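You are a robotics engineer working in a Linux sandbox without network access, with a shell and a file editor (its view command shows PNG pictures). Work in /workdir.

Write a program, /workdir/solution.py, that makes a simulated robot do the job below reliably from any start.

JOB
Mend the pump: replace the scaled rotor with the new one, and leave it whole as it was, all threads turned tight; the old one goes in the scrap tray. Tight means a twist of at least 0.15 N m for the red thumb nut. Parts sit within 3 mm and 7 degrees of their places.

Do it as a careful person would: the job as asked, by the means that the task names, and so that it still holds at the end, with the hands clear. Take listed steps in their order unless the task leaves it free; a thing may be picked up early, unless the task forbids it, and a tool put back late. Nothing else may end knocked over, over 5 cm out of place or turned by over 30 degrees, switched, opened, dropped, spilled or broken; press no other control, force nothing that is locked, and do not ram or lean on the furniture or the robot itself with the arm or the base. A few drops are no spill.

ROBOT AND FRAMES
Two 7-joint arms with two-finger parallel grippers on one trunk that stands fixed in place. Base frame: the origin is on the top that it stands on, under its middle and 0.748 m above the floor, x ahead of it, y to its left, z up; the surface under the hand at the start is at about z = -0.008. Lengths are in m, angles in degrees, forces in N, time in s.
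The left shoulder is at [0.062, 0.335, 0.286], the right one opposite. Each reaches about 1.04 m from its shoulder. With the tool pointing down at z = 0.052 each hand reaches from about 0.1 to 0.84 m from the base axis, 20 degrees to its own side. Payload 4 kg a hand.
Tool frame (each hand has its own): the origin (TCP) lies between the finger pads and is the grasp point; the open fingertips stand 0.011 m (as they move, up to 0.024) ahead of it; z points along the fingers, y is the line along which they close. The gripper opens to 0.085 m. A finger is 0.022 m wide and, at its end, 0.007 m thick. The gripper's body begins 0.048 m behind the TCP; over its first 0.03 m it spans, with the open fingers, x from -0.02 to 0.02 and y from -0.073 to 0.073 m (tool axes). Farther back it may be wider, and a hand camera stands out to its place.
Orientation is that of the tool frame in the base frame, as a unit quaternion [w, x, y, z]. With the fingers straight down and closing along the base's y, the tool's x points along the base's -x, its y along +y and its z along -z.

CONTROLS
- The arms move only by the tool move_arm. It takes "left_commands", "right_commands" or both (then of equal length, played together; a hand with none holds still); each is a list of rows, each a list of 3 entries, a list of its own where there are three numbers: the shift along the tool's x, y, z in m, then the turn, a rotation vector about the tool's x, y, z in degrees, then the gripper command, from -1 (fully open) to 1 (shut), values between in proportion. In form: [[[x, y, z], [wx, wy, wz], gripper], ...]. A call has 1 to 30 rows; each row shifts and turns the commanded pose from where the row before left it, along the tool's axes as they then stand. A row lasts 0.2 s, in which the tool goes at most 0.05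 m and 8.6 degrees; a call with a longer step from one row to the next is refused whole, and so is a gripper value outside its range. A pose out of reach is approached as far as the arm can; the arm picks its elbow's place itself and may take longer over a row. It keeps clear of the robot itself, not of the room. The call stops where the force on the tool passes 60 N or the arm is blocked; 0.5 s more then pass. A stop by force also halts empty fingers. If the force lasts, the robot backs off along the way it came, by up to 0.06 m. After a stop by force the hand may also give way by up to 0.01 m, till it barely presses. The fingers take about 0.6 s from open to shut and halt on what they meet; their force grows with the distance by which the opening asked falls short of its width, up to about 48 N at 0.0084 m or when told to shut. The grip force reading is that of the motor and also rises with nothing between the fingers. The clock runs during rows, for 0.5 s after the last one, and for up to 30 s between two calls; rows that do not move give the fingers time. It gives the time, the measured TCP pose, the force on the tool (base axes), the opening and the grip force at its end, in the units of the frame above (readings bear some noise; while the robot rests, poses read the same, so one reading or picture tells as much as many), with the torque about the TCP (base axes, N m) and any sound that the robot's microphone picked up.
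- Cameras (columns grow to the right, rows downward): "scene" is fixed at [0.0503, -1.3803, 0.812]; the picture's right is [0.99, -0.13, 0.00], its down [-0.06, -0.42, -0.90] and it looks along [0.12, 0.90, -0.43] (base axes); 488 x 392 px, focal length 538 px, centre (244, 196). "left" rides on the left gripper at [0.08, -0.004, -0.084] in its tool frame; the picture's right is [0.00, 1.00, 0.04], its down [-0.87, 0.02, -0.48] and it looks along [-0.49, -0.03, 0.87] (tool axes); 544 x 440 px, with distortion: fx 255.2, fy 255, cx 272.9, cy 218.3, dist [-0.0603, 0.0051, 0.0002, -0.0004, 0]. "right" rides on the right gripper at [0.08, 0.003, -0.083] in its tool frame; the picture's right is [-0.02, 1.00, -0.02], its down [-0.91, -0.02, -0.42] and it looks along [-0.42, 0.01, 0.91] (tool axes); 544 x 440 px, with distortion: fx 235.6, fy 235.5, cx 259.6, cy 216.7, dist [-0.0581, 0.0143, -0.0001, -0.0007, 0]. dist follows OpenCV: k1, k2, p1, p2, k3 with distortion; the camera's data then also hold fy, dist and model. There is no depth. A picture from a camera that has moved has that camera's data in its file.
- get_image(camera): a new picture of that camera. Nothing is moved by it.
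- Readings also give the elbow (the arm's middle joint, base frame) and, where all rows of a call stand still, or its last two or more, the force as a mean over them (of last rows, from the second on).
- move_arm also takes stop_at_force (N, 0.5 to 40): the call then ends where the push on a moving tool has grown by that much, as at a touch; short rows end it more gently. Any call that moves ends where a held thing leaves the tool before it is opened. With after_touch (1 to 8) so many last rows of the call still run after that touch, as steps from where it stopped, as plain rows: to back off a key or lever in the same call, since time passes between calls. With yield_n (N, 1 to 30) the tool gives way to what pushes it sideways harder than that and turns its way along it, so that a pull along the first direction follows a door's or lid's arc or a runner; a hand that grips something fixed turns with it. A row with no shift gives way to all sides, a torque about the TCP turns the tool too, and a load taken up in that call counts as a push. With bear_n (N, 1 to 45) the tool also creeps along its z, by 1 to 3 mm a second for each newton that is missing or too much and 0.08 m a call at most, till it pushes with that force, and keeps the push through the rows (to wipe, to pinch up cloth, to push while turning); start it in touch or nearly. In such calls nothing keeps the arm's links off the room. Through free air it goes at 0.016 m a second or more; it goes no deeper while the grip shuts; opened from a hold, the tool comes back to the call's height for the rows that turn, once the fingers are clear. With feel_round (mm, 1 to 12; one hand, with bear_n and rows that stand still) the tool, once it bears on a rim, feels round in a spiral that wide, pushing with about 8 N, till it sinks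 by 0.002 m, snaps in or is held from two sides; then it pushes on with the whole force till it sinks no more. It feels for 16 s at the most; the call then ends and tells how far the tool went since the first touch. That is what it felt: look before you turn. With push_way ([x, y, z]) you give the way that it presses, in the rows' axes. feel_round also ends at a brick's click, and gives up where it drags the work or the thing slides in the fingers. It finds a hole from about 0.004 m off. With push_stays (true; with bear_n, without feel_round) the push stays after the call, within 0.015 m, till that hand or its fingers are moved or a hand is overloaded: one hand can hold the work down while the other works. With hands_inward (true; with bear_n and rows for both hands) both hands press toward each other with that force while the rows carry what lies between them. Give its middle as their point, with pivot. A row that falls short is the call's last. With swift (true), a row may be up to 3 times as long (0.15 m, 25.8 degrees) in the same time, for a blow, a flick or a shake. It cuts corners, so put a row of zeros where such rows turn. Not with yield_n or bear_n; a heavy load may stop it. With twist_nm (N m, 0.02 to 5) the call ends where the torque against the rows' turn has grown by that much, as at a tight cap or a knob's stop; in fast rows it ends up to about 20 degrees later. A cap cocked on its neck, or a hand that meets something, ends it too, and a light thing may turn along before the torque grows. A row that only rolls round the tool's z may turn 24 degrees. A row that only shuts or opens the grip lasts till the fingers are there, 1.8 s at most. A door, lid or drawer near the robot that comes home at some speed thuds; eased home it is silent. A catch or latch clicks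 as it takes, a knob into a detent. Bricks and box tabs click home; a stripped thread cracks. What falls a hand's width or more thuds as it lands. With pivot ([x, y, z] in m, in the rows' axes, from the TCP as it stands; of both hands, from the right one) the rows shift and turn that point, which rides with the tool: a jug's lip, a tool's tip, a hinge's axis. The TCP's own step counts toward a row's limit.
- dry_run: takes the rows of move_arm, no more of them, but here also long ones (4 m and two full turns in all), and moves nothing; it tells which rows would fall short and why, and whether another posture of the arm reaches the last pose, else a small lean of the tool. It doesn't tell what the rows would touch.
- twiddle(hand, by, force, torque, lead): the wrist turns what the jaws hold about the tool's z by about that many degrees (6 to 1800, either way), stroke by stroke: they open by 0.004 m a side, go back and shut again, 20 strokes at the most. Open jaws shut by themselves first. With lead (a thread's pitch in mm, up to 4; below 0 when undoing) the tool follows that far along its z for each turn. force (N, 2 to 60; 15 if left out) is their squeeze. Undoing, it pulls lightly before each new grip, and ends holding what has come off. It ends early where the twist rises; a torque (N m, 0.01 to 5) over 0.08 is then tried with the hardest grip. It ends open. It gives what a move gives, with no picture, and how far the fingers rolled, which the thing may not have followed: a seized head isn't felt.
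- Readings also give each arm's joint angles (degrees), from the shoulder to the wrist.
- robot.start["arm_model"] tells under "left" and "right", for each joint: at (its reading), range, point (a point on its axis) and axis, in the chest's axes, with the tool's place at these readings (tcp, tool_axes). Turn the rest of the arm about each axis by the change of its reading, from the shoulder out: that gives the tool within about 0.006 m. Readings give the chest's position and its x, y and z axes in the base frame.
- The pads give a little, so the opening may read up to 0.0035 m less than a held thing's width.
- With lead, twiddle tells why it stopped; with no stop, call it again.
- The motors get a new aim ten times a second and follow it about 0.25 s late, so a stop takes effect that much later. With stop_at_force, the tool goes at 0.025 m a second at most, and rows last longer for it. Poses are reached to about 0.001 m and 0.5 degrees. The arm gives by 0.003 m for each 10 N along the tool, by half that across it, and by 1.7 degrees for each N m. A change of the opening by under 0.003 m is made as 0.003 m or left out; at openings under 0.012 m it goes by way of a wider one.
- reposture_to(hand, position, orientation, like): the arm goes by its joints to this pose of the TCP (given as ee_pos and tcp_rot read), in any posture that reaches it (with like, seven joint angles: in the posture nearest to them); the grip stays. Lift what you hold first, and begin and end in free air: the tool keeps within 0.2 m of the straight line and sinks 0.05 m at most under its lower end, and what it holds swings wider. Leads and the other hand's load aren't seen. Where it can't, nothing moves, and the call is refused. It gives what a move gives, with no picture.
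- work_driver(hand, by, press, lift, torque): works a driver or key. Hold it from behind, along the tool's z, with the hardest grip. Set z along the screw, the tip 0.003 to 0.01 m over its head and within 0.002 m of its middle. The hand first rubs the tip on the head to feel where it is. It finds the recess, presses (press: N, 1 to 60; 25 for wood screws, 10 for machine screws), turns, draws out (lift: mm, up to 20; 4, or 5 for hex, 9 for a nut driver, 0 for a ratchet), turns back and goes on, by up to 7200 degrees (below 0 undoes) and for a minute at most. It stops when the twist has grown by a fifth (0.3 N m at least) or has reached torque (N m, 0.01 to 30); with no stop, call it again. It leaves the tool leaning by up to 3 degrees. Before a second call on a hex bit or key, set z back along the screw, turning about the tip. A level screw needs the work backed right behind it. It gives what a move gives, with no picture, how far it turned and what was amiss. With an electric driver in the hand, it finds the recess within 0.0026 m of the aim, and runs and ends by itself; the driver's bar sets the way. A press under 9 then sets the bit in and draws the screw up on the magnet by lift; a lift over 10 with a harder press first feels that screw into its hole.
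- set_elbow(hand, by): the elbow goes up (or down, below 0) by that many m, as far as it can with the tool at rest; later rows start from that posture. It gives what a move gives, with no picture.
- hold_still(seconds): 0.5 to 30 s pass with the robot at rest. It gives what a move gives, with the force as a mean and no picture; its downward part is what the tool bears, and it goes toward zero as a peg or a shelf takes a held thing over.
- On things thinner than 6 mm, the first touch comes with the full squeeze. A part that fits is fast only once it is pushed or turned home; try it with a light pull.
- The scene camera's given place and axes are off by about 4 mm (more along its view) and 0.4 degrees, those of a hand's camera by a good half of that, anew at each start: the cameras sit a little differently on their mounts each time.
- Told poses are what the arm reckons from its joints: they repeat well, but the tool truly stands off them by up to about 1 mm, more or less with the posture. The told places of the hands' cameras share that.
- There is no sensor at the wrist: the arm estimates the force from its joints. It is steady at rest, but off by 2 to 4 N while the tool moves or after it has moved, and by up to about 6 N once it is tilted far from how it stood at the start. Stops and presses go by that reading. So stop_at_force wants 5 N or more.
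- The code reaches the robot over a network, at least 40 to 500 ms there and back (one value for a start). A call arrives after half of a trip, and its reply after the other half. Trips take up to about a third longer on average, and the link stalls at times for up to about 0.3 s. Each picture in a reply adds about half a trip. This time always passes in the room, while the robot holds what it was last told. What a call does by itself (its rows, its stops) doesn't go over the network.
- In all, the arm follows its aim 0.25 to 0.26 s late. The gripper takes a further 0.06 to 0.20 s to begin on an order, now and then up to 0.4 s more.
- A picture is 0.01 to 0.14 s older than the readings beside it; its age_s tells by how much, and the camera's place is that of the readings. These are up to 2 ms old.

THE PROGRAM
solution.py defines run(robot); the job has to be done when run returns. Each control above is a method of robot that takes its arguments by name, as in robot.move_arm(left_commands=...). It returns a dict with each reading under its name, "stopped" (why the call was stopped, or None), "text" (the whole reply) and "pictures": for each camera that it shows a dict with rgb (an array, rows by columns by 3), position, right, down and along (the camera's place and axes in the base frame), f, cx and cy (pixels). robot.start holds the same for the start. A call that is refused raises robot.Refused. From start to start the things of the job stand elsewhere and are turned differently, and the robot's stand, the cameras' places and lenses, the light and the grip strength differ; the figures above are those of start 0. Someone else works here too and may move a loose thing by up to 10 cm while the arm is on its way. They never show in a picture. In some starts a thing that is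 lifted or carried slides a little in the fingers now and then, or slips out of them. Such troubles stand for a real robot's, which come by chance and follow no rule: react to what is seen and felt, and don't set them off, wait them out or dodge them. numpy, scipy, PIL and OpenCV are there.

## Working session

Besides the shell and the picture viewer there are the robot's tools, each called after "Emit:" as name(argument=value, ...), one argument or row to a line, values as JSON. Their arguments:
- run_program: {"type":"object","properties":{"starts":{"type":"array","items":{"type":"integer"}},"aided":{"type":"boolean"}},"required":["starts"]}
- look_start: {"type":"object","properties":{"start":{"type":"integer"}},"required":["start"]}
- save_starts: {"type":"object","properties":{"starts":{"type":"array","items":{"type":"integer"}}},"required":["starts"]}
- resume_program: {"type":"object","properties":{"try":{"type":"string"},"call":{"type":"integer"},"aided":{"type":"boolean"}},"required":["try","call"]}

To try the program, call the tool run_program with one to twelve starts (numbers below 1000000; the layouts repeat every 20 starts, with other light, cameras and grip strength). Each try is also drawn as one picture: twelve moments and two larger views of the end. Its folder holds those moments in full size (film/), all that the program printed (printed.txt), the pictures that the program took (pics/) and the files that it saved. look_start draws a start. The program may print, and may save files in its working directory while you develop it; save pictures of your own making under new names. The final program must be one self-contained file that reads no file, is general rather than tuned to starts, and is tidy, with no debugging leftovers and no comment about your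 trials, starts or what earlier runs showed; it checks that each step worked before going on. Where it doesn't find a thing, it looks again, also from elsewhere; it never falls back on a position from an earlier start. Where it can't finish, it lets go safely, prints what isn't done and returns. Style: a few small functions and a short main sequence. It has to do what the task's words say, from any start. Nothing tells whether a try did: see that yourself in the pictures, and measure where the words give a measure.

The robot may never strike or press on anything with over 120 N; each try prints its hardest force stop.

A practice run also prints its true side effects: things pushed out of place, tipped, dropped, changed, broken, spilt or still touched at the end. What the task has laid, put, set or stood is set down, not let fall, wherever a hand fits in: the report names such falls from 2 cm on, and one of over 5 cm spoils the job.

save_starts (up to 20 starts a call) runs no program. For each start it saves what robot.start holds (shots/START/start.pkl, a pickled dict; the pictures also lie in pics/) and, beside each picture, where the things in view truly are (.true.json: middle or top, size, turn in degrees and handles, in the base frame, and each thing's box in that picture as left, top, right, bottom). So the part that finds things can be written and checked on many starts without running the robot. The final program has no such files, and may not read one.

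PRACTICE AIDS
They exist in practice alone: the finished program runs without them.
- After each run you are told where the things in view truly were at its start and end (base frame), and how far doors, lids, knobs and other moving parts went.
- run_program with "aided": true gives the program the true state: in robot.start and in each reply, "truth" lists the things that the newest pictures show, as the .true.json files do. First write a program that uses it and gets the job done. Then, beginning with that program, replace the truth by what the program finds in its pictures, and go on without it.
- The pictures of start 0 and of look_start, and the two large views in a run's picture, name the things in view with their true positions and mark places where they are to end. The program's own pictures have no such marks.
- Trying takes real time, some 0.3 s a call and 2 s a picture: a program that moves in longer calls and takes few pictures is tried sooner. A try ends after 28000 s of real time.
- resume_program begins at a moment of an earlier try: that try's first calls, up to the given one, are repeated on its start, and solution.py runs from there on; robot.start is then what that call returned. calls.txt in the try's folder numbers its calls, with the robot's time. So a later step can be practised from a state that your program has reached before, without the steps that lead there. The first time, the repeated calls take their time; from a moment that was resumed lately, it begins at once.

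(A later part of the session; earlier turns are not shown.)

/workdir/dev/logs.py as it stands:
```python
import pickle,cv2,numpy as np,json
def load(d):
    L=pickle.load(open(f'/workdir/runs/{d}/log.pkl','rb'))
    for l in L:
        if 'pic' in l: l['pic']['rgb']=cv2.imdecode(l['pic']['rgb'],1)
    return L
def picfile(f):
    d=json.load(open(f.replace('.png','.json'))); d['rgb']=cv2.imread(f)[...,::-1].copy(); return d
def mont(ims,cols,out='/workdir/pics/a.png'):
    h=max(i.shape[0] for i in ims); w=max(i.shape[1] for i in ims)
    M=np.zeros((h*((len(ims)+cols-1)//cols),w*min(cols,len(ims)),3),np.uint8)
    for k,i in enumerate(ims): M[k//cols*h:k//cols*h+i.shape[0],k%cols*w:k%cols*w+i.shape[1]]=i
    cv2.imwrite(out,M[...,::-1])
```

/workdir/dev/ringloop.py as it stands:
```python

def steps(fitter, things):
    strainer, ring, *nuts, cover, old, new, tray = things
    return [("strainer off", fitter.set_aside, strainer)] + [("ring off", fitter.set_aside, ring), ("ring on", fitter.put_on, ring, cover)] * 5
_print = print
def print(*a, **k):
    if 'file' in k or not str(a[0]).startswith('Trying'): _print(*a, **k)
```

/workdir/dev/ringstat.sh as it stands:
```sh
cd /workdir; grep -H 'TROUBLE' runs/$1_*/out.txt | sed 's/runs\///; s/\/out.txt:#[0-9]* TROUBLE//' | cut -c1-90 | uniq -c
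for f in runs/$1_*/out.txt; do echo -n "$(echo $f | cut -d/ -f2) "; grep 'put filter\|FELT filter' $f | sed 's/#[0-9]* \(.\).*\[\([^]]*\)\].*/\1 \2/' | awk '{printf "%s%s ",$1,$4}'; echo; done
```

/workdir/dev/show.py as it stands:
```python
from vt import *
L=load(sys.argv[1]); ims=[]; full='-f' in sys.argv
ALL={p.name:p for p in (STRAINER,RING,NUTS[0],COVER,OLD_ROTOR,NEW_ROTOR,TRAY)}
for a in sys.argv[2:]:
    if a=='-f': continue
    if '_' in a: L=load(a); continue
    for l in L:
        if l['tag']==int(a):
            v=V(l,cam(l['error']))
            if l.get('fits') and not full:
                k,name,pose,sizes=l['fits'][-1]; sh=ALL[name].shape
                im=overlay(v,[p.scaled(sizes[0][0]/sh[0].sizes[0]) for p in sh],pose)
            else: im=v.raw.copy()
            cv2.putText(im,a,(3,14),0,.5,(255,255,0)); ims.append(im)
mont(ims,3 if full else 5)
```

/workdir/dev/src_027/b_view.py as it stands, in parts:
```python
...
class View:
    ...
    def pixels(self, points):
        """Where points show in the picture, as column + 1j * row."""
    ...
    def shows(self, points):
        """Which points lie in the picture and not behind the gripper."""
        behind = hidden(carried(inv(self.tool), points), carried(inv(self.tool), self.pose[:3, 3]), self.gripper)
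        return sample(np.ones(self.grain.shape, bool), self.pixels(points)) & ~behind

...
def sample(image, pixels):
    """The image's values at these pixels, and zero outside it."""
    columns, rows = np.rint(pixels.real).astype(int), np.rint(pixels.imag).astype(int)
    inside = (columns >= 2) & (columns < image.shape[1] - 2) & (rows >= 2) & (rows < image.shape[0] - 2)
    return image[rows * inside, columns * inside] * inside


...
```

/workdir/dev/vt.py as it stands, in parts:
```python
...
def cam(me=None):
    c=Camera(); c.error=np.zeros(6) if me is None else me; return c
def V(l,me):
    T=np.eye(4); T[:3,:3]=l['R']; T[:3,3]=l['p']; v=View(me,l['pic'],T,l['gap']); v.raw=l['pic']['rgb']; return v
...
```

Emit:
run_program(
  starts=[62,16,84,65,56,11,7,13],
  aided=true,
)

```text
start 62: the program ran to its end; ended at 1489 s after 744 calls; force stops 0; side effects: none; picture: runs/028_start62/film.png
truly, at the start (base frame, m): new rotor middle [0.277, 0.37, 0.019], turned 5.0 degrees; pump strainer middle [0.329, 0.065, 0.063], turned -93.0 degrees; scrap tray top [0.326, -0.281, -0.002], turned -96.0 degrees; pump leaflet middle [0.571, -0.055, 0.119], turned -104.0 degrees; rotor stand middle [0.286, 0.289, 0.005], turned -160.0 degrees; scrap tray middle [0.326, -0.281, 0.006], turned -96.0 degrees; black stand middle [0.481, -0.412, 0.005], turned -152.0 degrees
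truly, at the end (base frame, m): new rotor middle [0.277, 0.37, 0.019], turned 5.0 degrees; pump cover middle [0.329, 0.065, 0.062], turned -93.0 degrees; filter ring middle [0.328, 0.065, 0.065], turned -80.0 degrees; red thumb nut middle [0.33, 0.101, 0.064], turned -93.0 degrees; red thumb nut middle [0.327, 0.029, 0.066], turned -60.0 degrees; pump strainer middle [0.223, 0.139, 0.014], turned -138.0 degrees; scrap tray top [0.326, -0.281, -0.002], turned -96.0 degrees
Stopped, as the filter ring was not found. Not done: ring off; ring on

start 16: the program ran to its end; ended at 468 s after 323 calls; force stops 0; side effects: none; picture: runs/028_start16/film.png
truly, at the start (base frame, m): new rotor middle [0.351, -0.1, 0.027], turned -142.0 degrees; pump cover middle [0.487, 0.028, 0.073], turned 4.0 degrees; pump strainer middle [0.487, 0.028, 0.074], turned 4.0 degrees; scrap tray top [0.653, 0.025, 0.003], turned 31.0 degrees; pump leaflet middle [0.559, 0.347, 0.122], turned 16.0 degrees; rotor stand middle [0.331, 0.045, 0.01], turned -31.0 degrees
truly, at the end (base frame, m): new rotor middle [0.351, -0.1, 0.027], turned -142.0 degrees; pump cover middle [0.487, 0.029, 0.073], turned 4.0 degrees; filter ring middle [0.487, 0.028, 0.077], turned 28.0 degrees; red thumb nut middle [0.447, 0.025, 0.076], turned -147.0 degrees; red thumb nut middle [0.526, 0.031, 0.076], turned -7.0 degrees; pump strainer middle [0.487, -0.122, 0.021], turned 4.0 degrees; scrap tray top [0.653, 0.025, 0.003], turned 31.0 degrees
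Stopped, as the filter ring did not come along. Not done: ring off; ring on

start 84: the program ran to its end; ended at 376 s after 265 calls; force stops 0; side effects: none; picture: runs/028_start84/film.png
truly, at the start (base frame, m): new rotor middle [0.149, 0.258, 0.018], turned 117.0 degrees; pump strainer middle [0.305, 0.108, 0.06], turned -86.0 degrees; scrap tray top [0.294, -0.214, -0.002], turned -129.0 degrees; scrap tray middle [0.294, -0.214, 0.006], turned -129.0 degrees; pump leaflet middle [0.634, -0.027, 0.12], turned -70.0 degrees; rotor stand middle [0.197, 0.311, 0.004], turned -139.0 degrees
truly, at the end (base frame, m): new rotor middle [0.149, 0.258, 0.018], turned 117.0 degrees; pump cover middle [0.305, 0.108, 0.059], turned -86.0 degrees; filter ring middle [0.306, 0.108, 0.063], turned -108.0 degrees; red thumb nut middle [0.307, 0.073, 0.061], turned -86.0 degrees; pump strainer middle [0.381, -0.026, 0.013], turned -131.0 degrees; scrap tray top [0.294, -0.214, -0.002], turned -129.0 degrees

start 65: the program ran to its end; ended at 416 s after 256 calls; force stops 0; side effects: none; picture: runs/028_start65/film.png
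truly, at the start (base frame, m): new rotor middle [0.174, 0.18, 0.026], turned 92.0 degrees; pump strainer middle [0.25, 0.065, 0.074], turned -90.0 degrees; scrap tray top [0.118, -0.16, 0.002], turned -97.0 degrees; pump leaflet middle [0.483, -0.007, 0.14], turned -87.0 degrees
truly, at the end (base frame, m): new rotor middle [0.174, 0.18, 0.026], turned 92.0 degrees; pump cover middle [0.251, 0.066, 0.073], turned -91.0 degrees; filter ring middle [0.251, 0.066, 0.077], turned -104.0 degrees; red thumb nut middle [0.25, 0.105, 0.076], turned -13.0 degrees; red thumb nut middle [0.25, 0.026, 0.077], turned -136.0 degrees; pump strainer middle [0.281, 0.247, 0.02], turned -90.0 degrees; scrap tray top [0.118, -0.16, 0.002], turned -97.0 degrees

start 56: the program ran to its end; ended at 592 s after 363 calls; force stops 0; side effects: rotor stand was pushed out of place; picture: runs/028_start56/film.png
truly, at the start (base frame, m): new rotor middle [0.351, -0.1, 0.027], turned -142.0 degrees; pump strainer middle [0.487, 0.028, 0.074], turned 4.0 degrees; scrap tray top [0.653, 0.025, 0.003], turned 31.0 degrees; rotor stand middle [0.331, 0.045, 0.01], turned -31.0 degrees; pump leaflet middle [0.559, 0.347, 0.122], turned 16.0 degrees; scrap tray middle [0.653, 0.025, 0.011], turned 31.0 degrees
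truly, at the end (base frame, m): new rotor middle [0.351, -0.1, 0.027], turned -142.0 degrees; pump cover middle [0.488, 0.028, 0.073], turned 4.0 degrees; red thumb nut middle [0.447, 0.025, 0.076], turned -150.0 degrees; red thumb nut middle [0.526, 0.031, 0.076], turned 4.0 degrees; pump strainer middle [0.517, -0.107, 0.021], turned 4.0 degrees; scrap tray top [0.653, 0.025, 0.003], turned 31.0 degrees
Stopped, as the cover is not in its seat. Not done: ring on

start 11: the program ran to its end; ended at 440 s after 294 calls; force stops 0; side effects: none; picture: runs/028_start11/film.png
truly, at the start (base frame, m): 
truly, at the end (base frame, m): new rotor middle [0.111, 0.149, 0.019], turned 12.0 degrees; pump cover middle [0.204, 0.035, 0.06], turned -89.0 degrees; filter ring middle [0.204, 0.035, 0.063], turned -100.0 degrees; red thumb nut middle [0.203, 0.07, 0.062], turned -90.0 degrees; red thumb nut middle [0.205, 0.001, 0.062], turned -89.0 degrees; pump strainer middle [0.309, 0.155, 0.014], turned -89.0 degrees; scrap tray top [0.197, -0.183, -0.001], turned -77.0 degrees

start 7: the program ran to its end; ended at 488 s after 326 calls; force stops 0; side effects: rotor stand was pushed out of place; picture: runs/028_start7/film.png
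truly, at the start (base frame, m): new rotor middle [0.2, 0.254, 0.025], turned -171.0 degrees; pump strainer middle [0.304, 0.086, 0.073], turned -95.0 degrees; scrap tray top [0.21, -0.265, 0.002], turned -119.0 degrees; pump leaflet middle [0.554, 0.085, 0.13], turned -80.0 degrees; rotor stand middle [0.31, 0.259, 0.009], turned -172.0 degrees; scrap tray middle [0.21, -0.265, 0.01], turned -119.0 degrees
truly, at the end (base frame, m): new rotor middle [0.2, 0.254, 0.025], turned -171.0 degrees; pump cover middle [0.304, 0.086, 0.071], turned -95.0 degrees; filter ring middle [0.304, 0.087, 0.076], turned -27.0 degrees; red thumb nut middle [0.307, 0.126, 0.074], turned 49.0 degrees; red thumb nut middle [0.3, 0.047, 0.074], turned -95.0 degrees; pump strainer middle [0.33, -0.102, 0.029], turned -167.0 degrees; scrap tray top [0.21, -0.265, 0.002], turned -119.0 degrees

start 13: the program ran to its end; ended at 333 s after 259 calls; force stops 0; side effects: none; picture: runs/028_start13/film.png
truly, at the start (base frame, m): new rotor middle [0.374, 0.192, 0.023], turned -175.0 degrees; pump strainer middle [0.298, 0.125, 0.067], turned -89.0 degrees; scrap tray top [0.264, -0.166, 0.002], turned -126.0 degrees; scrap tray middle [0.264, -0.166, 0.01], turned -126.0 degrees; pump leaflet middle [0.646, 0.179, 0.122], turned -104.0 degrees; black stand middle [0.571, -0.284, 0.008], turned -134.0 degrees; rotor stand middle [0.257, 0.351, 0.008], turned 19.0 degrees
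truly, at the end (base frame, m): new rotor middle [0.374, 0.192, 0.023], turned -175.0 degrees; pump cover middle [0.298, 0.125, 0.065], turned -89.0 degrees; filter ring middle [0.298, 0.125, 0.069], turned -92.0 degrees; red thumb nut middle [0.297, 0.161, 0.067], turned -89.0 degrees; pump strainer middle [0.403, 0.02, 0.017], turned -134.0 degrees; scrap tray top [0.264, -0.166, 0.002], turned -126.0 degrees
```

```bash
cd /workdir; bash dev/ringstat.sh 028
```

```text
      2 028_start11 the filter ring did not come along 
      8 028_start16 the filter ring did not come along 
      1 028_start56 the filter ring is not where it was 
      1 028_start56 the filter ring did not stay in its place 
      1 028_start56 the filter ring is not in the fingers as it was 
      1 028_start56 the cover is not in its seat 
      1 028_start56 the filter ring did not come to rest in its place 
      6 028_start56 the cover is not in its seat 
      1 028_start62 the fingers missed the filter ring 
      4 028_start62 the filter ring did not come along 
      1 028_start62 the filter ring is not in the fingers as it was 
      7 028_start62 the filter ring was not found 
      1 028_start7 the filter ring is not where it was 
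      1 028_start7 the filter ring is not in the fingers as it was 
      1 028_start7 the filter ring did not come along 
      1 028_start7 the filter ring is not in the fingers as it was 
028_start11 p0.5 p-1.4 p0.8 p-4.9 p0.8 p-2.3 p0.6 p-3. p0.5 p-2.2 
028_start13 p0.2 p-1.3 p0.3 p-0.7 p0.3 p-1.3 p0.2 p-1. p-0.3 p0.2 
028_start16 p0.3 p-1.5 p0.4 p-5.2 p0.1 p-2.4 p-0.2 p-6.4 
028_start56 p0.7 p7.5 F-7.4 p0.3 p9.7 F9. p0. p-1.7 p0.3 p5.8 F-7.2 p0.2 p16.8 F15.6 
028_start62 p-0.4 p-1.1 p-0.3 p-1.2 p-0.2 p-5.7 p-0.1 p-0.6 
028_start65 p0.7 p-0.8 p0.4 p-1.5 p0.7 p5.9 F-1.9 p0.3 p-1.7 p0.5 p-0.8 
028_start7 p0.2 p-2. p0.3 p-1.6 p-0. p-1.7 p0.5 p11.3 F11.3 p-3.4 
028_start84 p-0.7 p4.8 F-6.7 p-0.2 p10.9 F-6.2 p-0.6 p-0.9 p9.1 F8.6 p-1.6 p-5.8 p-5.3 
```

```bash
cd /workdir; for s in 56 7; do n=$(grep -n 'TROUBLE' runs/028_start$s/out.txt | head -1 | cut -d: -f1); sed -n "$((n-2)),$((n+70))p" runs/028_start$s/out.txt | grep '^#' | sed 's/array//g; s/  */ /g' | cut -c1-150 | head -16; echo; done;  n=$(grep -n 'TROUBLE' runs/028_start62/out.txt | head -1 | cut -d: -f1); sed -n "$((n-6)),$((n))p" runs/028_start62/out.txt | sed 's/ q \[[^]]*\]//; s/  */ /g'| cut -c1-150;  n=$(grep -n 'TROUBLE.*fingers as' runs/028_start62/out.txt | head -1 | cut -d: -f1); sed -n "$((n-14)),$((n+30))p" runs/028_start62/out.txt | sed 's/ q \[[^]]*\]//; s/array//g; s/  */ /g' | cut -c1-150
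```

```text
#158 sees filter ring -0.01 [ 0.2 -0.5 0. ] ERR [94. 24.4 -0.6] yaw -4 tilt 0
#158 TROUBLE the filter ring is not where it was 
#162 sees filter ring 0.01 [ 0.1 -0. 0. ] ERR [94. 24.9 -0.6] yaw -4 tilt 0
#170 locate filter ring [(0.79, ([ 0.317, -0.208, -0.001]), 0), (0.79, ([ 0.317, -0.208, -0.001]), 0)] 
#176 locate filter ring [(0.81, ([ 0.317, -0.208, -0.002]), 0), (0.81, ([ 0.317, -0.208, -0.002]), 0)] 
#178 sees cover 0.51 [-0. 0.1 0. ] ERR [-0.8 -0.8 -0.5] yaw -0 tilt 0
#178 plan filter ring [(0.5, 0, 45, 0)] 
#181 sees filter ring 0.81 [-0.1 -0. 0. ] ERR [-0.9 -1. -0.9] yaw -6 tilt 0
#183 sees filter ring 0.81 [-0.1 -0. 0. ] ERR [-1. -1. -0.9] yaw -6 tilt 0
#186 hold filter ring 0.48 [-0.4 -0.1 -0. ] 0.0 ERR [-1.4 -1.1 -0.9] yaw -6 tilt 0
#188 hold filter ring 0.49 [-0.3 -0.2 0.4] 0.6 ERR [-1.2 -0.3 -1.2] yaw -6 tilt 0
#191 hold filter ring 0.46 [-0.3 -0. -0.3] 0.3 ERR [-1.1 -1.2 -1.3] yaw -6 tilt 0
#193 put filter ring True [ 0.1 0.3 -1.7] 
#194 hold filter ring 0.67 [ 0.8 -0.1 -1.3] 0.6 ERR [-0.9 -0.2 -0.2] yaw -6 tilt 0
#197 sees filter ring 0.76 [0.6 0.1 0. ] ERR [-0.3 -1.2 0.2] yaw -5 tilt 0
#197 plan filter ring [(0.3, 0, 45, 0)] 

#195 sees filter ring -0.0 [-0.3 0.3 0. ] ERR [-55.4 -9.6 0.2] yaw -4 tilt 0
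#195 TROUBLE the filter ring is not where it was 
#199 sees filter ring 0.01 [0.8 0.2 0. ] ERR [-54.3 -9.7 0.2] yaw -4 tilt 0
#207 locate filter ring [(0.81, ([ 0.299, -0.038, -0.003]), 0), (0.81, ([ 0.299, -0.038, -0.003]), 0)] 
#213 locate filter ring [(0.84, ([ 0.299, -0.038, -0.003]), 0), (0.83, ([ 0.299, -0.038, -0.003]), 0)] 
#215 sees cover 0.59 [ 0.2 -0.3 0. ] ERR [-0.1 -0.3 -0.9] yaw -0 tilt 0
#215 plan filter ring [(0.5, 0, 45, 0)] 
#218 sees filter ring 0.81 [0.1 0.3 0. ] ERR [-0.2 -0.1 -0. ] yaw 3 tilt 0
#220 sees filter ring 0.79 [-0.3 -0.4 0. ] ERR [-0.5 -0.5 -0. ] yaw 3 tilt 0
#223 hold filter ring 0.55 [-0.1 -1.9 0. ] 0.0 ERR [-0.3 -0.2 -0. ] yaw 3 tilt 0
#225 hold filter ring 0.51 [-0.4 -0.4 0.9] 0.1 ERR [-0.8 -1.2 -0.4] yaw 3 tilt 0
#228 hold filter ring 0.46 [-0.3 0.2 0.2] 0.4 ERR [ 0.6 -1. -1.4] yaw 3 tilt 0
#230 put filter ring True [-0.1 -0.2 11.3] 
#232 FELT filter ring True [ 0.1 -1.1 11.3] 
#233 hold filter ring 0.73 [ 0.7 0. -0.6] 0.3 ERR [ 0.3 -0.2 -0.3] yaw 4 tilt 1
#236 sees filter ring 0.81 [-0.5 0.8 0. ] ERR [-0.2 -0.3 -0.2] yaw 2 tilt 0

#128 sees filter ring 0.76 [ 0.2 -0.2 0. ] ERR [ 0.2 -1. 0.2] yaw 1 tilt 0
 .129 222.3 5 [ 0.2533 -0.0416 0.0502] lag [ 0.3 -0.6 -0.1] f [ 0. -0.3 -0.4] tz 0.11 gap 0.06
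#130 sees filter ring 0.75 [0. 0.1 0. ] ERR [ 0.3 -0.9 0.2] yaw 1 tilt 0
 .131 225.1 10 stop_at_force=8 [ 0.2533 -0.0424 0.022 ] lag [ 0.5 -0.9 -0.5] f [1. 0.9 1.1] tz 0.2 gap 0.06
 .132 226.3 1 [ 0.2536 -0.0417 0.0229] lag [ 0.8 -0.2 0.4] f [ 0.1 -0.2 4.4] tz -0.11 gap 0.036
 .133 227.2 1 [ 0.2535 -0.0417 0.0228] lag [ 0.7 -0.2 0.3] f [0.3 0. 1.7] tz -0.1 gap 0.0591
#133 TROUBLE the fingers missed the filter ring 
 .312 451.4 21 [0.3278 0.0632 0.1599] lag [-0.2 -0. -0.3] f [-0.9 -0.6 0.4] tz -0.2 gap 0.0591
#313 sees filter ring 0.74 [-0.3 0.1 0. ] ERR [-0. -0.8 0.6] yaw 4 tilt 0
 .314 453.1 5 [0.3276 0.063 0.1123] lag [-0.4 -0.2 -0.7] f [-0.3 0.5 2.5] tz 0.09 gap 0.0591
#315 sees filter ring 0.75 [0.1 0.2 0. ] ERR [ 0. -0.5 0.6] yaw 4 tilt 0
 .316 455.9 10 stop_at_force=8 [0.3287 0.0639 0.0852] lag [ 0.2 0.2 -0.3] f [-0.5 -1.3 1.9] tz 0.11 gap 0.0591
 .317 457.1 1 [0.3288 0.0639 0.0853] lag [ 0.3 0.2 -0.2] f [-0.4 -1.4 2.4] tz 0.12 gap 0.0399
#318 hold filter ring 0.56 [-0. 0.4 0. ] 0.0 ERR [-0.5 -0.6 -0.4] yaw 4 tilt 0
 .319 459.0 6 [0.3287 0.0635 0.1011] lag [ 0.2 -0.2 -0.6] f [-0.5 -0.3 0.8] tz -0.19 gap 0.0399
#320 hold filter ring 0.63 [-0.1 -0.1 0.3] 0.3 ERR [-0.7 -1.1 0.1] yaw 4 tilt 0
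 .321 461.3 4 [0.3284 0.0641 0.1239] lag [0. 0. 0.] f [2.1 0.5 1.4] tz -0.11 gap 0.0375 !! stopped in row 4 (right hand): the held thing left the tool
 .322 462.5 3 [0.3287 0.0632 0.124 ] lag [ 0. -0.3 0.6] f [1.8 0.4 2.6] tz -0.07 gap 0.0375
 .323 465.0 9 [ 0.2543 -0.0261 0.1227] lag [ 0.3 -0.1 -0.1] f [ 0.4 -1. 0.6] tz -0.05 gap 0.0375
 .324 466.9 7 [ 0.254 -0.0262 0.0411] lag [ 0.3 0.1 -0.3] f [ 0.5 -0.8 1.8] tz 0.12 gap 0.0375
#325 hold filter ring 0.04 [-0. -0.2 -0.8] 0.1 
#325 TROUBLE the filter ring is not in the fingers as it was 
 .326 469.4 8 [ 0.2538 -0.0259 0.1446] lag [ 0. 0.1 -0.1] f [ 0.8 -0.2 0.1] tz -0.19 gap 0.0375
#327 hold filter ring -0.0 [ 0. -0.4 0.3] 0.2 ERR [-75.1 -90.6 59.3] yaw 2 tilt 0
 .328 470.9 1 [ 0.2538 -0.026 0.1443] lag [ 0. -0. -0.4] f [ 0.9 0.2 -0.1] tz -0.19 gap 0.0849
 .329 475.1 18 [ 0.2529 -0.0257 0.2446] lag [-0.3 -0.3 -0.2] f [ 1.3 0.6 -0.2] tz -0.17 gap 0.0849
 .331 478.7 14 [ 0.2531 -0.0255 0.2445] lag [-0.3 0. -0.1] f [ 0.4 -0.2 0.4] tz -0.06 gap 0.0849
 .333 482.3 14 [ 0.253 -0.0259 0.2445] lag [-0.5 -0.1 -0. ] f [-0.2 -0.1 1.2] tz 0.0 gap 0.0849
 .335 486.1 15 [ 0.2534 -0.0261 0.2444] lag [-0.3 -0.3 -0. ] f [-0.1 0.7 1.1] tz -0.09 gap 0.0849
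#336 locate filter ring [(0.07, ([0.379, 0.088, 0.015]), 90), (0.0, ([0.347, 0.098, 0.015]), 90)] 
#336 locate filter ring [(0.58, ([0.327, 0.064, 0.057]), 2), (0.57, ([0.327, 0.064, 0.057]), 1)] 
 .337 504.6 30 [0.2507 0.2016 0.2441] lag [-1.2 -0.7 0.2] f [ 1. -1. 0.3] tz 0.0 gap 0.0849
 .338 506.6 7 [0.2506 0.2405 0.2443] lag [-0.9 0.1 0.5] f [-0.3 -0.9 1.1] tz -0.05 gap 0.0849
 .340 510.2 14 [0.2501 0.2396 0.244 ] lag [-0.8 -0.3 0.1] f [0.8 0. 0.2] tz 0.03 gap 0.0849
 .342 514.0 15 [0.2504 0.24 0.2444] lag [-0.4 -0.3 0.1] f [ 0.7 -0.5 0.8] tz 0.08 gap 0.0849
 .344 517.5 14 [0.2494 0.2402 0.2445] lag [-1. -0.1 0.2] f [ 0.9 -0.2 0.9] tz -0.02 gap 0.0849
#345 locate filter ring [(0.08, ([0.358, 0.011, 0.015]), 90), (0.02, ([0.357, 0.012, 0.015]), 90)] 
 .346 525.8 30 [0.3996 0.0425 0.2451] lag [-0.1 0.7 0.5] f [ 0.7 -0.8 1.9] tz -0.13 gap 0.0849
 .347 528.7 12 [0.5105 0.0708 0.2451] lag [-0.7 0.5 0.7] f [-0.3 -0.1 1.2] tz -0.02 gap 0.0849
 .349 532.3 14 [0.5104 0.0704 0.2448] lag [-0.3 0.9 1. ] f [-0.4 -0.4 1.5] tz 0.03 gap 0.0849
 .351 535.9 14 [0.5101 0.0699 0.2445] lag [-0.2 0.7 1.1] f [0.7 0. 1.5] tz 0.02 gap 0.0849
 .353 539.7 15 [0.5099 0.0696 0.2437] lag [-0.3 0.3 0.3] f [-0.1 -0.3 1.3] tz 0.03 gap 0.0849
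#354 locate filter ring [(0.03, ([0.566, 0.108, 0.015]), 90), (0.01, ([ 0.285, 0.039, -0.006]), 0)] 
 .355 548.6 30 [ 0.2965 -0.0249 0.2448] lag [-0.5 -0.7 -0.4] f [ 1.4 -0.6 1.5] tz -0.03 gap 0.0849
 .356 550.8 8 [ 0.2999 -0.0992 0.245 ] lag [ 0.6 -0.1 -0.3] f [1.7 1.1 1. ] tz -0.02 gap 0.0849
 .358 554.4 14 [ 0.2995 -0.1004 0.2442] lag [ 0.1 -0.5 -0.5] f [ 0. 0.9 -0.1] tz 0.04 gap 0.0849
 .360 558.2 15 [ 0.3007 -0.0999 0.2446] lag [ 0.8 -0.4 -0.3] f [-0.2 -0.6 1. ] tz -0.02 gap 0.0849
 .362 562.0 15 [ 0.2996 -0.0994 0.2444] lag [ 0.4 0.2 -0.3] f [ 1.3 -1. 0.9] tz 0.04 gap 0.0849
#363 locate filter ring [(0.03, ([0.321, 0.102, 0.015]), 90), (0.01, ([ 0.327, 0.125, -0.006]), 0)] 
 .364 570.5 30 [ 0.4626 -0.321 0.2448] lag [ 2.2 0.9 -0. ] f [-0.6 0.4 0.5] tz -0.02 gap 0.0849
 .365 573.9 14 [ 0.5998 -0.2997 0.2441] lag [ 1.4 2.3 -0.5] f [-0.4 -0.2 1.1] tz 0.03 gap 0.0849
 .367 577.5 14 [ 0.5999 -0.3002 0.2452] lag [1.3 2.1 0.2] f [-0.7 0. 1.3] tz -0.08 gap 0.0849
```

```bash
cd /workdir && n=$(grep -n 'TROUBLE' runs/028_start16/out.txt | head -1 | cut -d: -f1); sed -n "$((n-20)),$((n))p" runs/028_start16/out.txt | sed 's/ q \[[^]]*\]//; s/  */ /g'| cut -c1-150; grep -B2 'TROUBLE.*along' runs/02[78]_*/out.txt | grep hold | sed 's/runs.//; s/.out.txt//' | cut -c1-120; python - <<'EOF'
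import pickle,glob
for d in sorted(glob.glob('/workdir/runs/028_*/log.pkl')):
    L=pickle.load(open(d,'rb')); 
    t=[t for l in L for t in l['truth'] if 'ring' in t['name'] and 'size' in t][0]
    s=[f for l in L for f in l.get('fits',[]) if 'ring' in f[1]][0]
    print(d[14:26],t['size'],s[3][0][:4])
EOF
```

```text
 .203 314.3 8 [0.4874 0.029 0.1316] lag [-0.3 -0.2 0. ] f [ 0.1 -0.1 1.6] tz -0.03 gap 0.0425
#204 hold filter ring 0.57 [-0.2 -0.3 0.2] 0.4 ERR [-1. -0.1 -1.1] yaw 2 tilt 0
 .205 316.4 5 stop_at_force=6 [0.4883 0.0288 0.1196] lag [-0.2 -0.3 -0.4] f [0.2 0.7 2.6] tz 0.06 gap 0.0425
 .206 319.1 10 stop_at_force=6 [0.4884 0.0294 0.0898] lag [0.2 0.1 1.2] f [0.2 0. 5.2] tz 0.0 gap 0.0422
#206 put filter ring False [ 0.3 0.5 -6.4] 
#207 hold filter ring 0.52 [-0.7 0.2 -6.9] 0.3 ERR [0.3 0.1 1. ] yaw -7 tilt 0
 .208 320.6 1 [0.4883 0.0296 0.0886] lag [0.1 0.3 0. ] f [0.5 0.7 1.8] tz 0.01 gap 0.0581
 .209 322.5 6 [0.4881 0.0291 0.1388] lag [-0. -0. 0.2] f [0.4 1.4 1.4] tz -0.15 gap 0.0581
#210 sees filter ring 0.77 [-0.6 -0.1 0. ] ERR [-0.3 -0.1 0.4] yaw -7 tilt 0
#210 plan filter ring [(0.3, 0, 45, 0)] 
 .211 324.4 4 [0.4868 0.0288 0.1706] lag [ 0. -0.1 0.2] f [0.1 0.6 0.2] tz -0.13 gap 0.0632
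#212 sees filter ring 0.72 [ 0.1 -0. 0. ] ERR [-0.2 -0.1 0.4] yaw -7 tilt 0
 .213 326.5 5 [0.4873 0.0288 0.1233] lag [ 0.5 0. -0.1] f [0.6 0.6 1.7] tz 0.0 gap 0.0632
#214 sees filter ring 0.75 [-0.2 0. 0. ] ERR [-0.4 -0.1 0.4] yaw -7 tilt 0
 .215 329.5 10 stop_at_force=8 [0.4863 0.0288 0.0955] lag [ 0.1 -0. -0.1] f [-0.2 1.2 3.1] tz 0.02 gap 0.0632
 .216 331.0 1 [0.4863 0.0288 0.0956] lag [ 0.1 -0. -0. ] f [-0.2 1.1 3. ] tz 0.01 gap 0.0422
#217 hold filter ring 0.62 [0.2 0.5 0. ] 0.0 ERR [-0.1 0.4 0.4] yaw -7 tilt 0
 .218 333.2 6 [0.4861 0.0288 0.1137] lag [-0.1 -0. 0.2] f [-0.1 0.3 -0.1] tz -0.22 gap 0.0422
#219 hold filter ring 0.17 [ 0.4 0.1 14.9] 0.0 ERR [0. 0.3 3.6] yaw -7 tilt 0
 .220 334.8 1 [0.4861 0.0288 0.1136] lag [-0.1 -0. 0.1] f [-0.1 0.2 -0.1] tz -0.21 gap 0.0632
#220 TROUBLE the filter ring did not come along 
027_start62-#792 hold filter ring 0.54 [ 0.4  0.4 11.3] 0.3 ERR [-0.4 -1.1  0.3] yaw -7 tilt 0
027_start62-#809 hold filter ring 0.61 [ 0.5  0.1 12. ] 0.3 ERR [ 0.3 -1.2  0.3] yaw -7 tilt 0
027_start62-#826 hold filter ring 0.49 [ 0.3  0.1 11.7] 0.1 ERR [ 0.4 -0.8  0.5] yaw -7 tilt 0
028_start11-#245 hold filter ring 0.66 [ 0.5 -0.3 12. ] 0.3 
028_start11-#262 hold filter ring 0.64 [ 0.4  0.  11.6] 0.3 
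028_start16-#219 hold filter ring 0.17 [ 0.4  0.1 14.9] 0.0 ERR [0.  0.3 3.6] yaw -7 tilt 0
028_start16-#233 hold filter ring 0.21 [ 0.4  0.4 14.7] 0.0 ERR [-0.2  0.4  3.7] yaw -7 tilt 0
028_start16-#247 hold filter ring 0.21 [ 0.4  0.5 14.8] 0.1 ERR [ 0.  -0.2  3.8] yaw -7 tilt 0
028_start16-#261 hold filter ring 0.18 [ 0.2 -0.  15.2] 0.3 ERR [-0.1  0.6  3.3] yaw -7 tilt 0
028_start16-#275 hold filter ring 0.21 [ 0.3 -0.  14.5] 0.2 ERR [0. 0. 4.] yaw -7 tilt 0
028_start16-#289 hold filter ring 0.18 [ 0.5  0.4 14.2] 0.1 ERR [-0.1 -0.   4.4] yaw -7 tilt 0
028_start16-#303 hold filter ring 0.3 [ 0.4 -0.  15.2] 0.7 ERR [0.4 0.3 3.3] yaw -7 tilt 0
028_start16-#317 hold filter ring 0.6 [ 0.3  0.3 16.7] 0.6 ERR [-0.  -0.1  1.2] yaw 7 tilt 0
028_start62-#191 hold filter ring 0.55 [ 0.3  0.4 12.3] 0.3 ERR [ 0.6 -0.4  0.2] yaw -2 tilt 0
028_start62-#250 hold filter ring 0.51 [ 0.3  0.6 11.6] 0.1 ERR [ 0.4 -0.3  0.3] yaw -7 tilt 0
028_start62-#267 hold filter ring 0.59 [ 0.   0.2 11.6] 0.1 ERR [-0.5  0.1  0.8] yaw 7 tilt 0
028_start62-#284 hold filter ring 0.55 [ 0.2 -0.1 11.8] 0.0 ERR [ 0.1 -0.6  0.6] yaw -7 tilt 0
028_start7-#276 hold filter ring 0.25 [-1.2  0.1 10.5] 7.8 
028_start11/ [0.039, 0.039, 0.017] [39.37043702 39.37043702  0.         16.93844384]
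028_start13/ [0.041, 0.041, 0.018] [41.38694657 41.38694657  0.         17.8060119 ]
028_start16/ [0.045, 0.045, 0.019] [45.16124459 45.16124459  0.         19.42983779]
028_start56/ [0.045, 0.045, 0.019] [45.14658986 45.14658986  0.         19.42353285]
028_start62/ [0.041, 0.041, 0.018] [40.93899874 40.93899874  0.         17.61329015]
028_start65/ [0.045, 0.045, 0.019] [45.45299789 45.45299789  0.         19.55535956]
028_start7/l [0.045, 0.045, 0.019] [45.03213601 45.03213601  0.         19.37429107]
028_start84/ [0.039, 0.039, 0.017] [39.24313105 39.24313105  0.         16.88367266]
```

```bash
cd /workdir && n=$(grep -n 'TROUBLE' runs/028_start56/out.txt | sed -n 2p | cut -d: -f1); sed -n "$((n-12)),$((n+75))p" runs/028_start56/out.txt | grep '^#\|!!' | sed 's/ q \[[^]]*\]//; s/array//g; s/  */ /g' | cut -c1-190 | head -32; echo; n=$(grep -n 'TROUBLE' runs/028_start7/out.txt | sed -n 2p | cut -d: -f1); sed -n "$((n-12)),$((n+75))p" runs/028_start7/out.txt | grep '^#\|!!' | sed 's/ q \[[^]]*\]//; s/array//g; s/  */ /g' | cut -c1-190 | head -42
```

```text
#232 hold filter ring 0.47 [-0.4 0.4 -0. ] 0.3 ERR [-1. -0.3 -0.6] yaw -6 tilt 1
 .234 382.2 10 stop_at_force=6 [0.4874 0.0269 0.1028] lag [0. 0. 0.] f [-0.4 1.4 1.6] tz 0.09 gap 0.0424 !! stopped in row 5 (right hand): the held thing left the tool; the commanded pose is
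#234 put filter ring True [ 0. -0.5 5.8] 
 .235 399.8 5 bear_n=8 feel_round=3 [0.4841 0.0242 0.0893] lag [0. 0. 0.] f [1.7 4.9 8.2] tz 0.01 gap 0.0429 !! the right tool went since the first touch: [-0.0032, -0.0029, -0.006]
 .236 402.0 6 stop_at_force=10 [0.4832 0.0241 0.0898] lag [0. 0. 0.] f [0.8 2.2 0.9] tz 0.15 gap 0.0424 !! stopped in row 6 (right hand): the force on the tool changed by as much as was aske
#236 FELT filter ring True [-4.2 -3.3 -7.2] 
#237 hold filter ring 0.5 [ 0.3 -1.9 -3. ] 1.3 ERR [-4.8 -0.4 -4. ] yaw 7 tilt 0
#240 sees filter ring 0.23 [0.4 0.5 0. ] ERR [-4.6 0.2 0.2] yaw 7 tilt 0
#240 TROUBLE the filter ring did not stay in its place 
#244 sees filter ring 0.75 [ 4.6 -0.4 0. ] ERR [-0.4 -0.8 0.2] yaw -7 tilt 0
#244 plan filter ring [(0.3, 0, 45, 0)] 
#246 sees filter ring 0.74 [ 0.2 -0.4 0. ] ERR [-0.2 -1.2 0.2] yaw -7 tilt 0
#248 sees filter ring 0.77 [0.1 0.4 0. ] ERR [-0. -0.7 0.2] yaw -7 tilt 0
#251 hold filter ring 0.64 [-0.4 0.3 0. ] 0.0 ERR [-0.4 -1. 0.2] yaw -7 tilt 0
#253 hold filter ring 0.14 [ 0.3 0.1 13.7] 0.1 ERR [-0.2 -0.9 4. ] yaw -7 tilt 0
#257 hold filter ring 0.01 [ 0.1 -0. -0.3] 0.3 
#257 TROUBLE the filter ring is not in the fingers as it was 
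#259 hold filter ring -0.0 [-0. 0. -0.6] 0.2 ERR [-90.5 106.8 53.4] yaw -7 tilt 0
#268 locate filter ring [(0.48, ([ 0.329, 0.043, -0.001]), 0), (0.48, ([ 0.329, 0.043, -0.001]), 0)] 
#274 locate filter ring [(0.45, ([ 0.332, 0.045, -0. ]), 8), (0.45, ([ 0.332, 0.046, -0. ]), 8)] 
#274 plan filter ring [(1.6, 0, 45, 0), (3.2, 15, 45, 0), (4.1, 15, 45, 0)] 
#277 sees filter ring 0.53 [-0.2 0.7 0. ] ERR [-155.9 19.1 -67.5] yaw 5 tilt 0
#279 sees filter ring 0.44 [-0.2 -0.1 0. ] 
#282 hold filter ring 0.27 [-0.1 -1.6 0.1] 8.0 
#284 hold filter ring 0.33 [ 0.3 -0.2 -1.4] 7.0 
#288 hold filter ring 0.36 [0.1 0.1 0.2] 1.2 
 .290 484.7 6 stop_at_force=6 [0.4106 0.133 0.0271] lag [0. 0. 0.] f [0.4 0.1 1.4] tz 0.03 gap 0.0424 !! stopped in row 4 (right hand): the force on the tool changed by as much as was asked;
#290 put filter ring True [0.2 0.9 0.2] 
#291 hold filter ring 0.5 [-1.5 0.5 -0.6] 1.4 
#294 sees filter ring 0.55 [-0.5 -0.1 0. ] ERR [-77.4 107.7 -68.6] yaw -7 tilt 0
#297 sees cover 0.27 [-0.7 -0.7 0. ] ERR [-0.7 -0.9 -0.5] yaw -0 tilt 0
#297 TROUBLE the cover is not in its seat 

#238 sees filter ring 0.81 [0.2 0.2 0. ] ERR [ 0. -0.1 -0.2] yaw 2 tilt 0
#240 sees filter ring 0.8 [-0.1 -0.1 0. ] ERR [-0.1 -0.1 -0.2] yaw 2 tilt 0
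#243 hold filter ring 0.71 [-0.5 0.4 0. ] 0.0 ERR [ 0.3 -0.6 -0.2] yaw 3 tilt 0
#245 hold filter ring 0.71 [ 0.3 -0. 1.4] 0.3 ERR [-0.4 -0.2 0.3] yaw 4 tilt 1
#249 hold filter ring 0.0 [-0.1 -0.1 0.7] 0.3 
#249 TROUBLE the filter ring is not in the fingers as it was 
#251 hold filter ring 0.02 [ 0. 0.1 -0.8] 0.2 ERR [ -59.2 -135.7 52.1] yaw 7 tilt 0
#260 locate filter ring [(0.51, ([ 0.311, 0.264, -0.002]), 0), (0.51, ([ 0.312, 0.264, -0.003]), 0)] 
#266 locate filter ring [(0.47, ([ 0.312, 0.259, -0.001]), 9), (0.47, ([ 0.312, 0.259, -0.001]), 8)] 
#266 plan filter ring [(1.8, 0, 45, 0), (3.1, 15, 45, 0), (3.4, 15, 45, 0)] 
#269 sees filter ring 0.54 [-0.1 0.3 0. ] ERR [ 6.4 172.3 -67.8] yaw -1 tilt 0
#271 sees filter ring 0.35 [-0.5 0.2 0. ] 
#274 hold filter ring 0.25 [-0.1 -0.2 -0. ] 9.1 
#276 hold filter ring 0.25 [-1.2 0.1 10.5] 7.8 
#277 TROUBLE the filter ring did not come along 
#281 sees filter ring 0.55 [ 0.8 -0.5 0. ] ERR [ 6.7 172. -67.8] yaw 1 tilt 0
#281 plan filter ring [(1.7, 0, 45, 0), (3.3, 15, 45, 0), (3.4, 15, 45, 0)] 
#284 sees filter ring 0.42 [ 0.8 -0.9 0. ] 
#286 sees filter ring 0.29 [ 0.7 -0.5 0. ] ERR [ 8.2 170.6 -67.8] yaw -0 tilt 0
#289 hold filter ring 0.2 [ 0.4 0.2 -0. ] 9.1 
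#291 hold filter ring 0.24 [-0.1 -0.1 1.1] 8.9 
#295 hold filter ring 0.22 [-0.3 0. 0. ] 0.3 
 .297 450.7 6 stop_at_force=6 [0.2139 0.1473 0.0251] lag [0. 0. 0.] f [-0.9 0.2 0.6] tz 0.17 gap 0.0424 !! stopped in row 6 (right hand): the force on the tool changed by as much as was aske
#297 put filter ring True [ 0.2 0.7 -3.4] 
#298 hold filter ring 0.58 [-1.2 0.2 -3.4] 0.5 
#301 sees filter ring 0.55 [-0.1 0.9 0. ] ERR [-89.1 60. -68.8] yaw 7 tilt 0
#304 sees cover 0.31 [0. 0.1 0. ] ERR [-0. -0.2 0.1] yaw -0 tilt 0
#304 plan filter ring [(0.2, 0, 45, 0)] 
#307 sees filter ring 0.6 [-3.9 1.7 0. ] ERR [-93. 61.6 -68.8] yaw 7 tilt 0
#309 sees filter ring 0.44 [-0.3 0.6 0. ] ERR [-93.3 62.3 -68.8] yaw 7 tilt 0
#312 hold filter ring 0.54 [-0.6 -0.5 0. ] 0.0 ERR [-93.8 62.9 -68.8] yaw 7 tilt 0
#314 hold filter ring 0.6 [-0.8 0.2 0.9] 0.1 ERR [-94.2 62.2 -57.7] yaw 7 tilt 0
#317 hold filter ring 0.08 [ 0.1 -0. 12.1] 0.4 ERR [-0. -0.9 23.2] yaw 6 tilt 0
#317 TROUBLE the filter ring is not in the fingers as it was 
#319 hold filter ring 0.04 [ 0. -0.1 1.7] 0.4 ERR [-0.7 -1.8 50.6] yaw 6 tilt 0
#322 sees filter ring 0.78 [0.4 1.1 0. ] ERR [ 0.3 -0.1 -0.2] yaw 7 tilt 0
```

```bash
cd /workdir/dev && export OMP_NUM_THREADS=1 && cat > t23.py <<'EOF'
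from vt import *
runs=[d.split('/')[-2] for d in sorted(glob.glob('/workdir/runs/02[3-7]_*/log.pkl'))][int(sys.argv[1])::2]
for run in runs:
    L=pickle.load(open(f'/workdir/runs/{run}/log.pkl','rb')); me=cam(); L=[l for l in L if l.get('side','right')=='right']
    def VV(l):
        l=dict(l,pic=dict(l['pic'],rgb=cv2.imdecode(l['pic']['rgb'],1))); return V(l,me)
    for l in L[::4]: VV(l)
    out=[run[1:3]+'_'+run[9:]]
    for name,r in (('filter ring',.38),('rotor stand',.38)):
        H=[]
        ls=[(l,t) for l in L for t in l['truth'] if t['name']==name and 'centre' in t and t['tilt'] in (0,180)]
        for l,t in ls[::max(1,len(ls)//14)]:
            v=VV(l); a=np.radians(np.arange(0,360,30)); P=np.c_[np.cos(a),np.sin(a),0*a]*t['size'][0]*r+[*t['centre'][:2],t['foot_top_z'][1]]
            if not v.shows(P).all(): continue
            me.error=l['error']
            hsv=cv2.cvtColor((v.rgb+1)/np.median(me.greys,axis=0),cv2.COLOR_RGB2HSV); px=v.pixels(P)
            H.append([np.median(sample(hsv[...,k],px)) for k in range(3)])
        if H: H=np.array(H); out+=[name[:4],len(H),np.percentile(H[:,0],[15,50,85]).round(),np.median(H[:,1]).round(2)]
    print(*out,flush=True)
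EOF
(python t23.py 0 > /tmp/a0 2>&1 & python t23.py 1 > /tmp/a1 2>&1; wait); sort /tmp/a0 /tmp/a1 | sed 's/\. / /g; s/\.\]/]/g; s/  */ /g' | cut -c1-100
```

```text
23_1 filt 6 [40 41 41] 0.6 roto 2 [33 45 57] 0.12
23_15 filt 12 [42 43 44] 0.63 roto 1 [31 31 31] 0.35
23_16 filt 14 [41 43 43] 0.53 roto 5 [37 47 57] 0.26
23_18 filt 9 [38 39 41] 0.63 roto 3 [30 31 31] 0.22
23_2 filt 7 [38 39 68] 0.54 roto 4 [27 28 28] 0.43
23_20 filt 12 [40 40 41] 0.58 roto 7 [35 36 36] 0.33
23_23 filt 9 [50 50 51] 0.4 roto 5 [34 36 44] 0.25
23_25 filt 9 [38 38 39] 0.52 roto 2 [31 31 32] 0.32
23_26 filt 8 [34 34 35] 0.85 roto 2 [24 24 24] 0.39
23_27 filt 4 [37 38 38] 0.75 roto 3 [25 25 26] 0.35
23_8 filt 7 [41 41 42] 0.52 roto 4 [28 29 29] 0.3
23_9 filt 12 [36 37 39] 0.62 roto 1 [27 27 27] 0.32
24_20 filt 10 [40 41 42] 0.64 roto 4 [35 36 36] 0.33
24_22 filt 11 [39 39 41] 0.66 roto 3 [34 34 34] 0.38
24_28 filt 10 [37 37 40] 0.51 roto 1 [29 29 29] 0.31
24_30 filt 11 [37 37 39] 0.67 roto 2 [25 25 26] 0.47
24_32 filt 14 [39 39 39] 0.71 roto 3 [30 30 31] 0.3
24_33 filt 15 [34 35 35] 0.45 roto 4 [27 27 27] 0.3
24_34 filt 7 [46 46 48] 0.7 roto 6 [30 31 32] 0.3
24_35 filt 14 [42 43 44] 0.61 roto 3 [28 28 29] 0.29
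24_36 filt 7 [40 42 43] 0.74 roto 9 [33 34 34] 0.3
24_37 filt 9 [43 44 46] 0.45 roto 8 [33 35 35] 0.28
24_38 filt 10 [ 46 46 154] 0.7 roto 5 [ 34 36 135] 0.16
24_39 filt 13 [44 44 45] 0.75 roto 4 [28 28 29] 0.42
25_31 filt 18 [38 40 41] 0.89 roto 4 [31 31 32] 0.42
25_40 filt 7 [38 38 39] 0.81 roto 2 [30 30 30] 0.42
25_41 filt 9 [36 36 37] 0.55 roto 5 [31 32 33] 0.17
25_42 filt 7 [41 43 44] 0.71 roto 6 [25 25 26] 0.35
25_43 filt 5 [ 41 41 225] 0.31 roto 4 [29 31 31] 0.21
25_44 filt 9 [ 38 39 193] 0.49 roto 7 [26 28 29] 0.32
25_45 filt 10 [37 38 39] 0.68 roto 9 [27 28 28] 0.52
25_46 filt 9 [41 41 43] 0.59 roto 3 [30 31 32] 0.36
25_47 filt 13 [44 45 46] 0.65 roto 3 [27 29 29] 0.43
25_48 filt 9 [37 38 39] 0.67 roto 2 [31 31 32] 0.3
25_49 filt 15 [44 45 45] 0.45 roto 6 [34 35 36] 0.21
25_57 filt 13 [39 41 42] 0.72 roto 8 [25 27 29] 0.28
26_50 filt 6 [35 36 37] 0.46 roto 1 [26 26 26] 0.38
26_52 filt 13 [38 38 41] 0.48 roto 1 [33 33 33] 0.25
26_53 filt 8 [39 39 40] 0.61 roto 1 [37 37 37] 0.31
26_54 filt 12 [35 36 37] 0.55 roto 6 [31 32 32] 0.31
26_55 filt 14 [45 45 46] 0.68 roto 3 [28 29 29] 0.42
26_56 filt 13 [44 45 45] 0.65 roto 9 [31 33 39] 0.34
26_58 filt 11 [ 37 37 258] 0.65 roto 1 [32 32 32] 0.45
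26_59 filt 14 [38 39 40] 0.74 roto 3 [34 34 34] 0.41
26_62 filt 1 [292 292 292] 0.04 roto 6 [23 23 24] 0.37
26_64 filt 7 [42 44 46] 0.66 roto 5 [32 33 33] 0.33
26_67 filt 19 [37 38 39] 0.64 roto 2 [35 35 35] 0.32
26_71 filt 9 [42 43 43] 0.65 roto 2 [32 32 32] 0.38
27_2 filt 8 [38 39 40] 0.65 roto 1 [28 28 28] 0.4
27_34 filt 9 [48 48 48] 0.77 roto 1 [31 31 31] 0.38
27_54 filt 8 [35 36 37] 0.66 roto 1 [31 31 31] 0.32
27_60 filt 8 [38 39 39] 0.74 roto 3 [30 31 31] 0.34
27_61 filt 8 [39 40 42] 0.67 roto 4 [32 32 33] 0.31
27_62 filt 9 [42 43 44] 0.6 roto 3 [23 24 24] 0.4
27_63 filt 9 [45 46 46] 0.7 roto 6 [36 38 92] 0.23
27_65 filt 11 [48 48 49] 0.92 roto 1 [31 31 31] 0.46
27_66 filt 8 [41 41 42] 0.7 roto 2 [35 35 35] 0.33
27_77 filt 10 [35 40 44] 0.55 roto 7 [27 28 29] 0.22
27_82 filt 11 [42 42 43] 0.62 roto 1 [30 30 30] 0.4
27_84 filt 10 [38 39 40] 0.73 roto 2 [33 33 33] 0.35
```

```bash
cd /workdir && grep -h 'locate filter ring' runs/02[4-7]_*/out.txt | sed 's/array//g; s/  */ /g' | sed 's/#[0-9]* locate filter ring \[(\([0-9.-]*\), (\[[^]]*\]), \([0-9]*\)).*/\1@\2/' | grep -v locate | sort -rn | tr '\n' ' '; cd dev; python show.py 028_start56 270 272 274 277 279 253 248
```

```text
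0.83@0 0.82@0 0.82@0 0.82@0 0.82@0 0.81@0 0.81@0 0.8@0 0.8@0 0.8@0 0.79@0 0.79@0 0.78@0 0.78@0 0.78@0 0.78@0 0.77@0 0.64@13 0.63@90 0.63@0 0.58@0 0.53@90 
```

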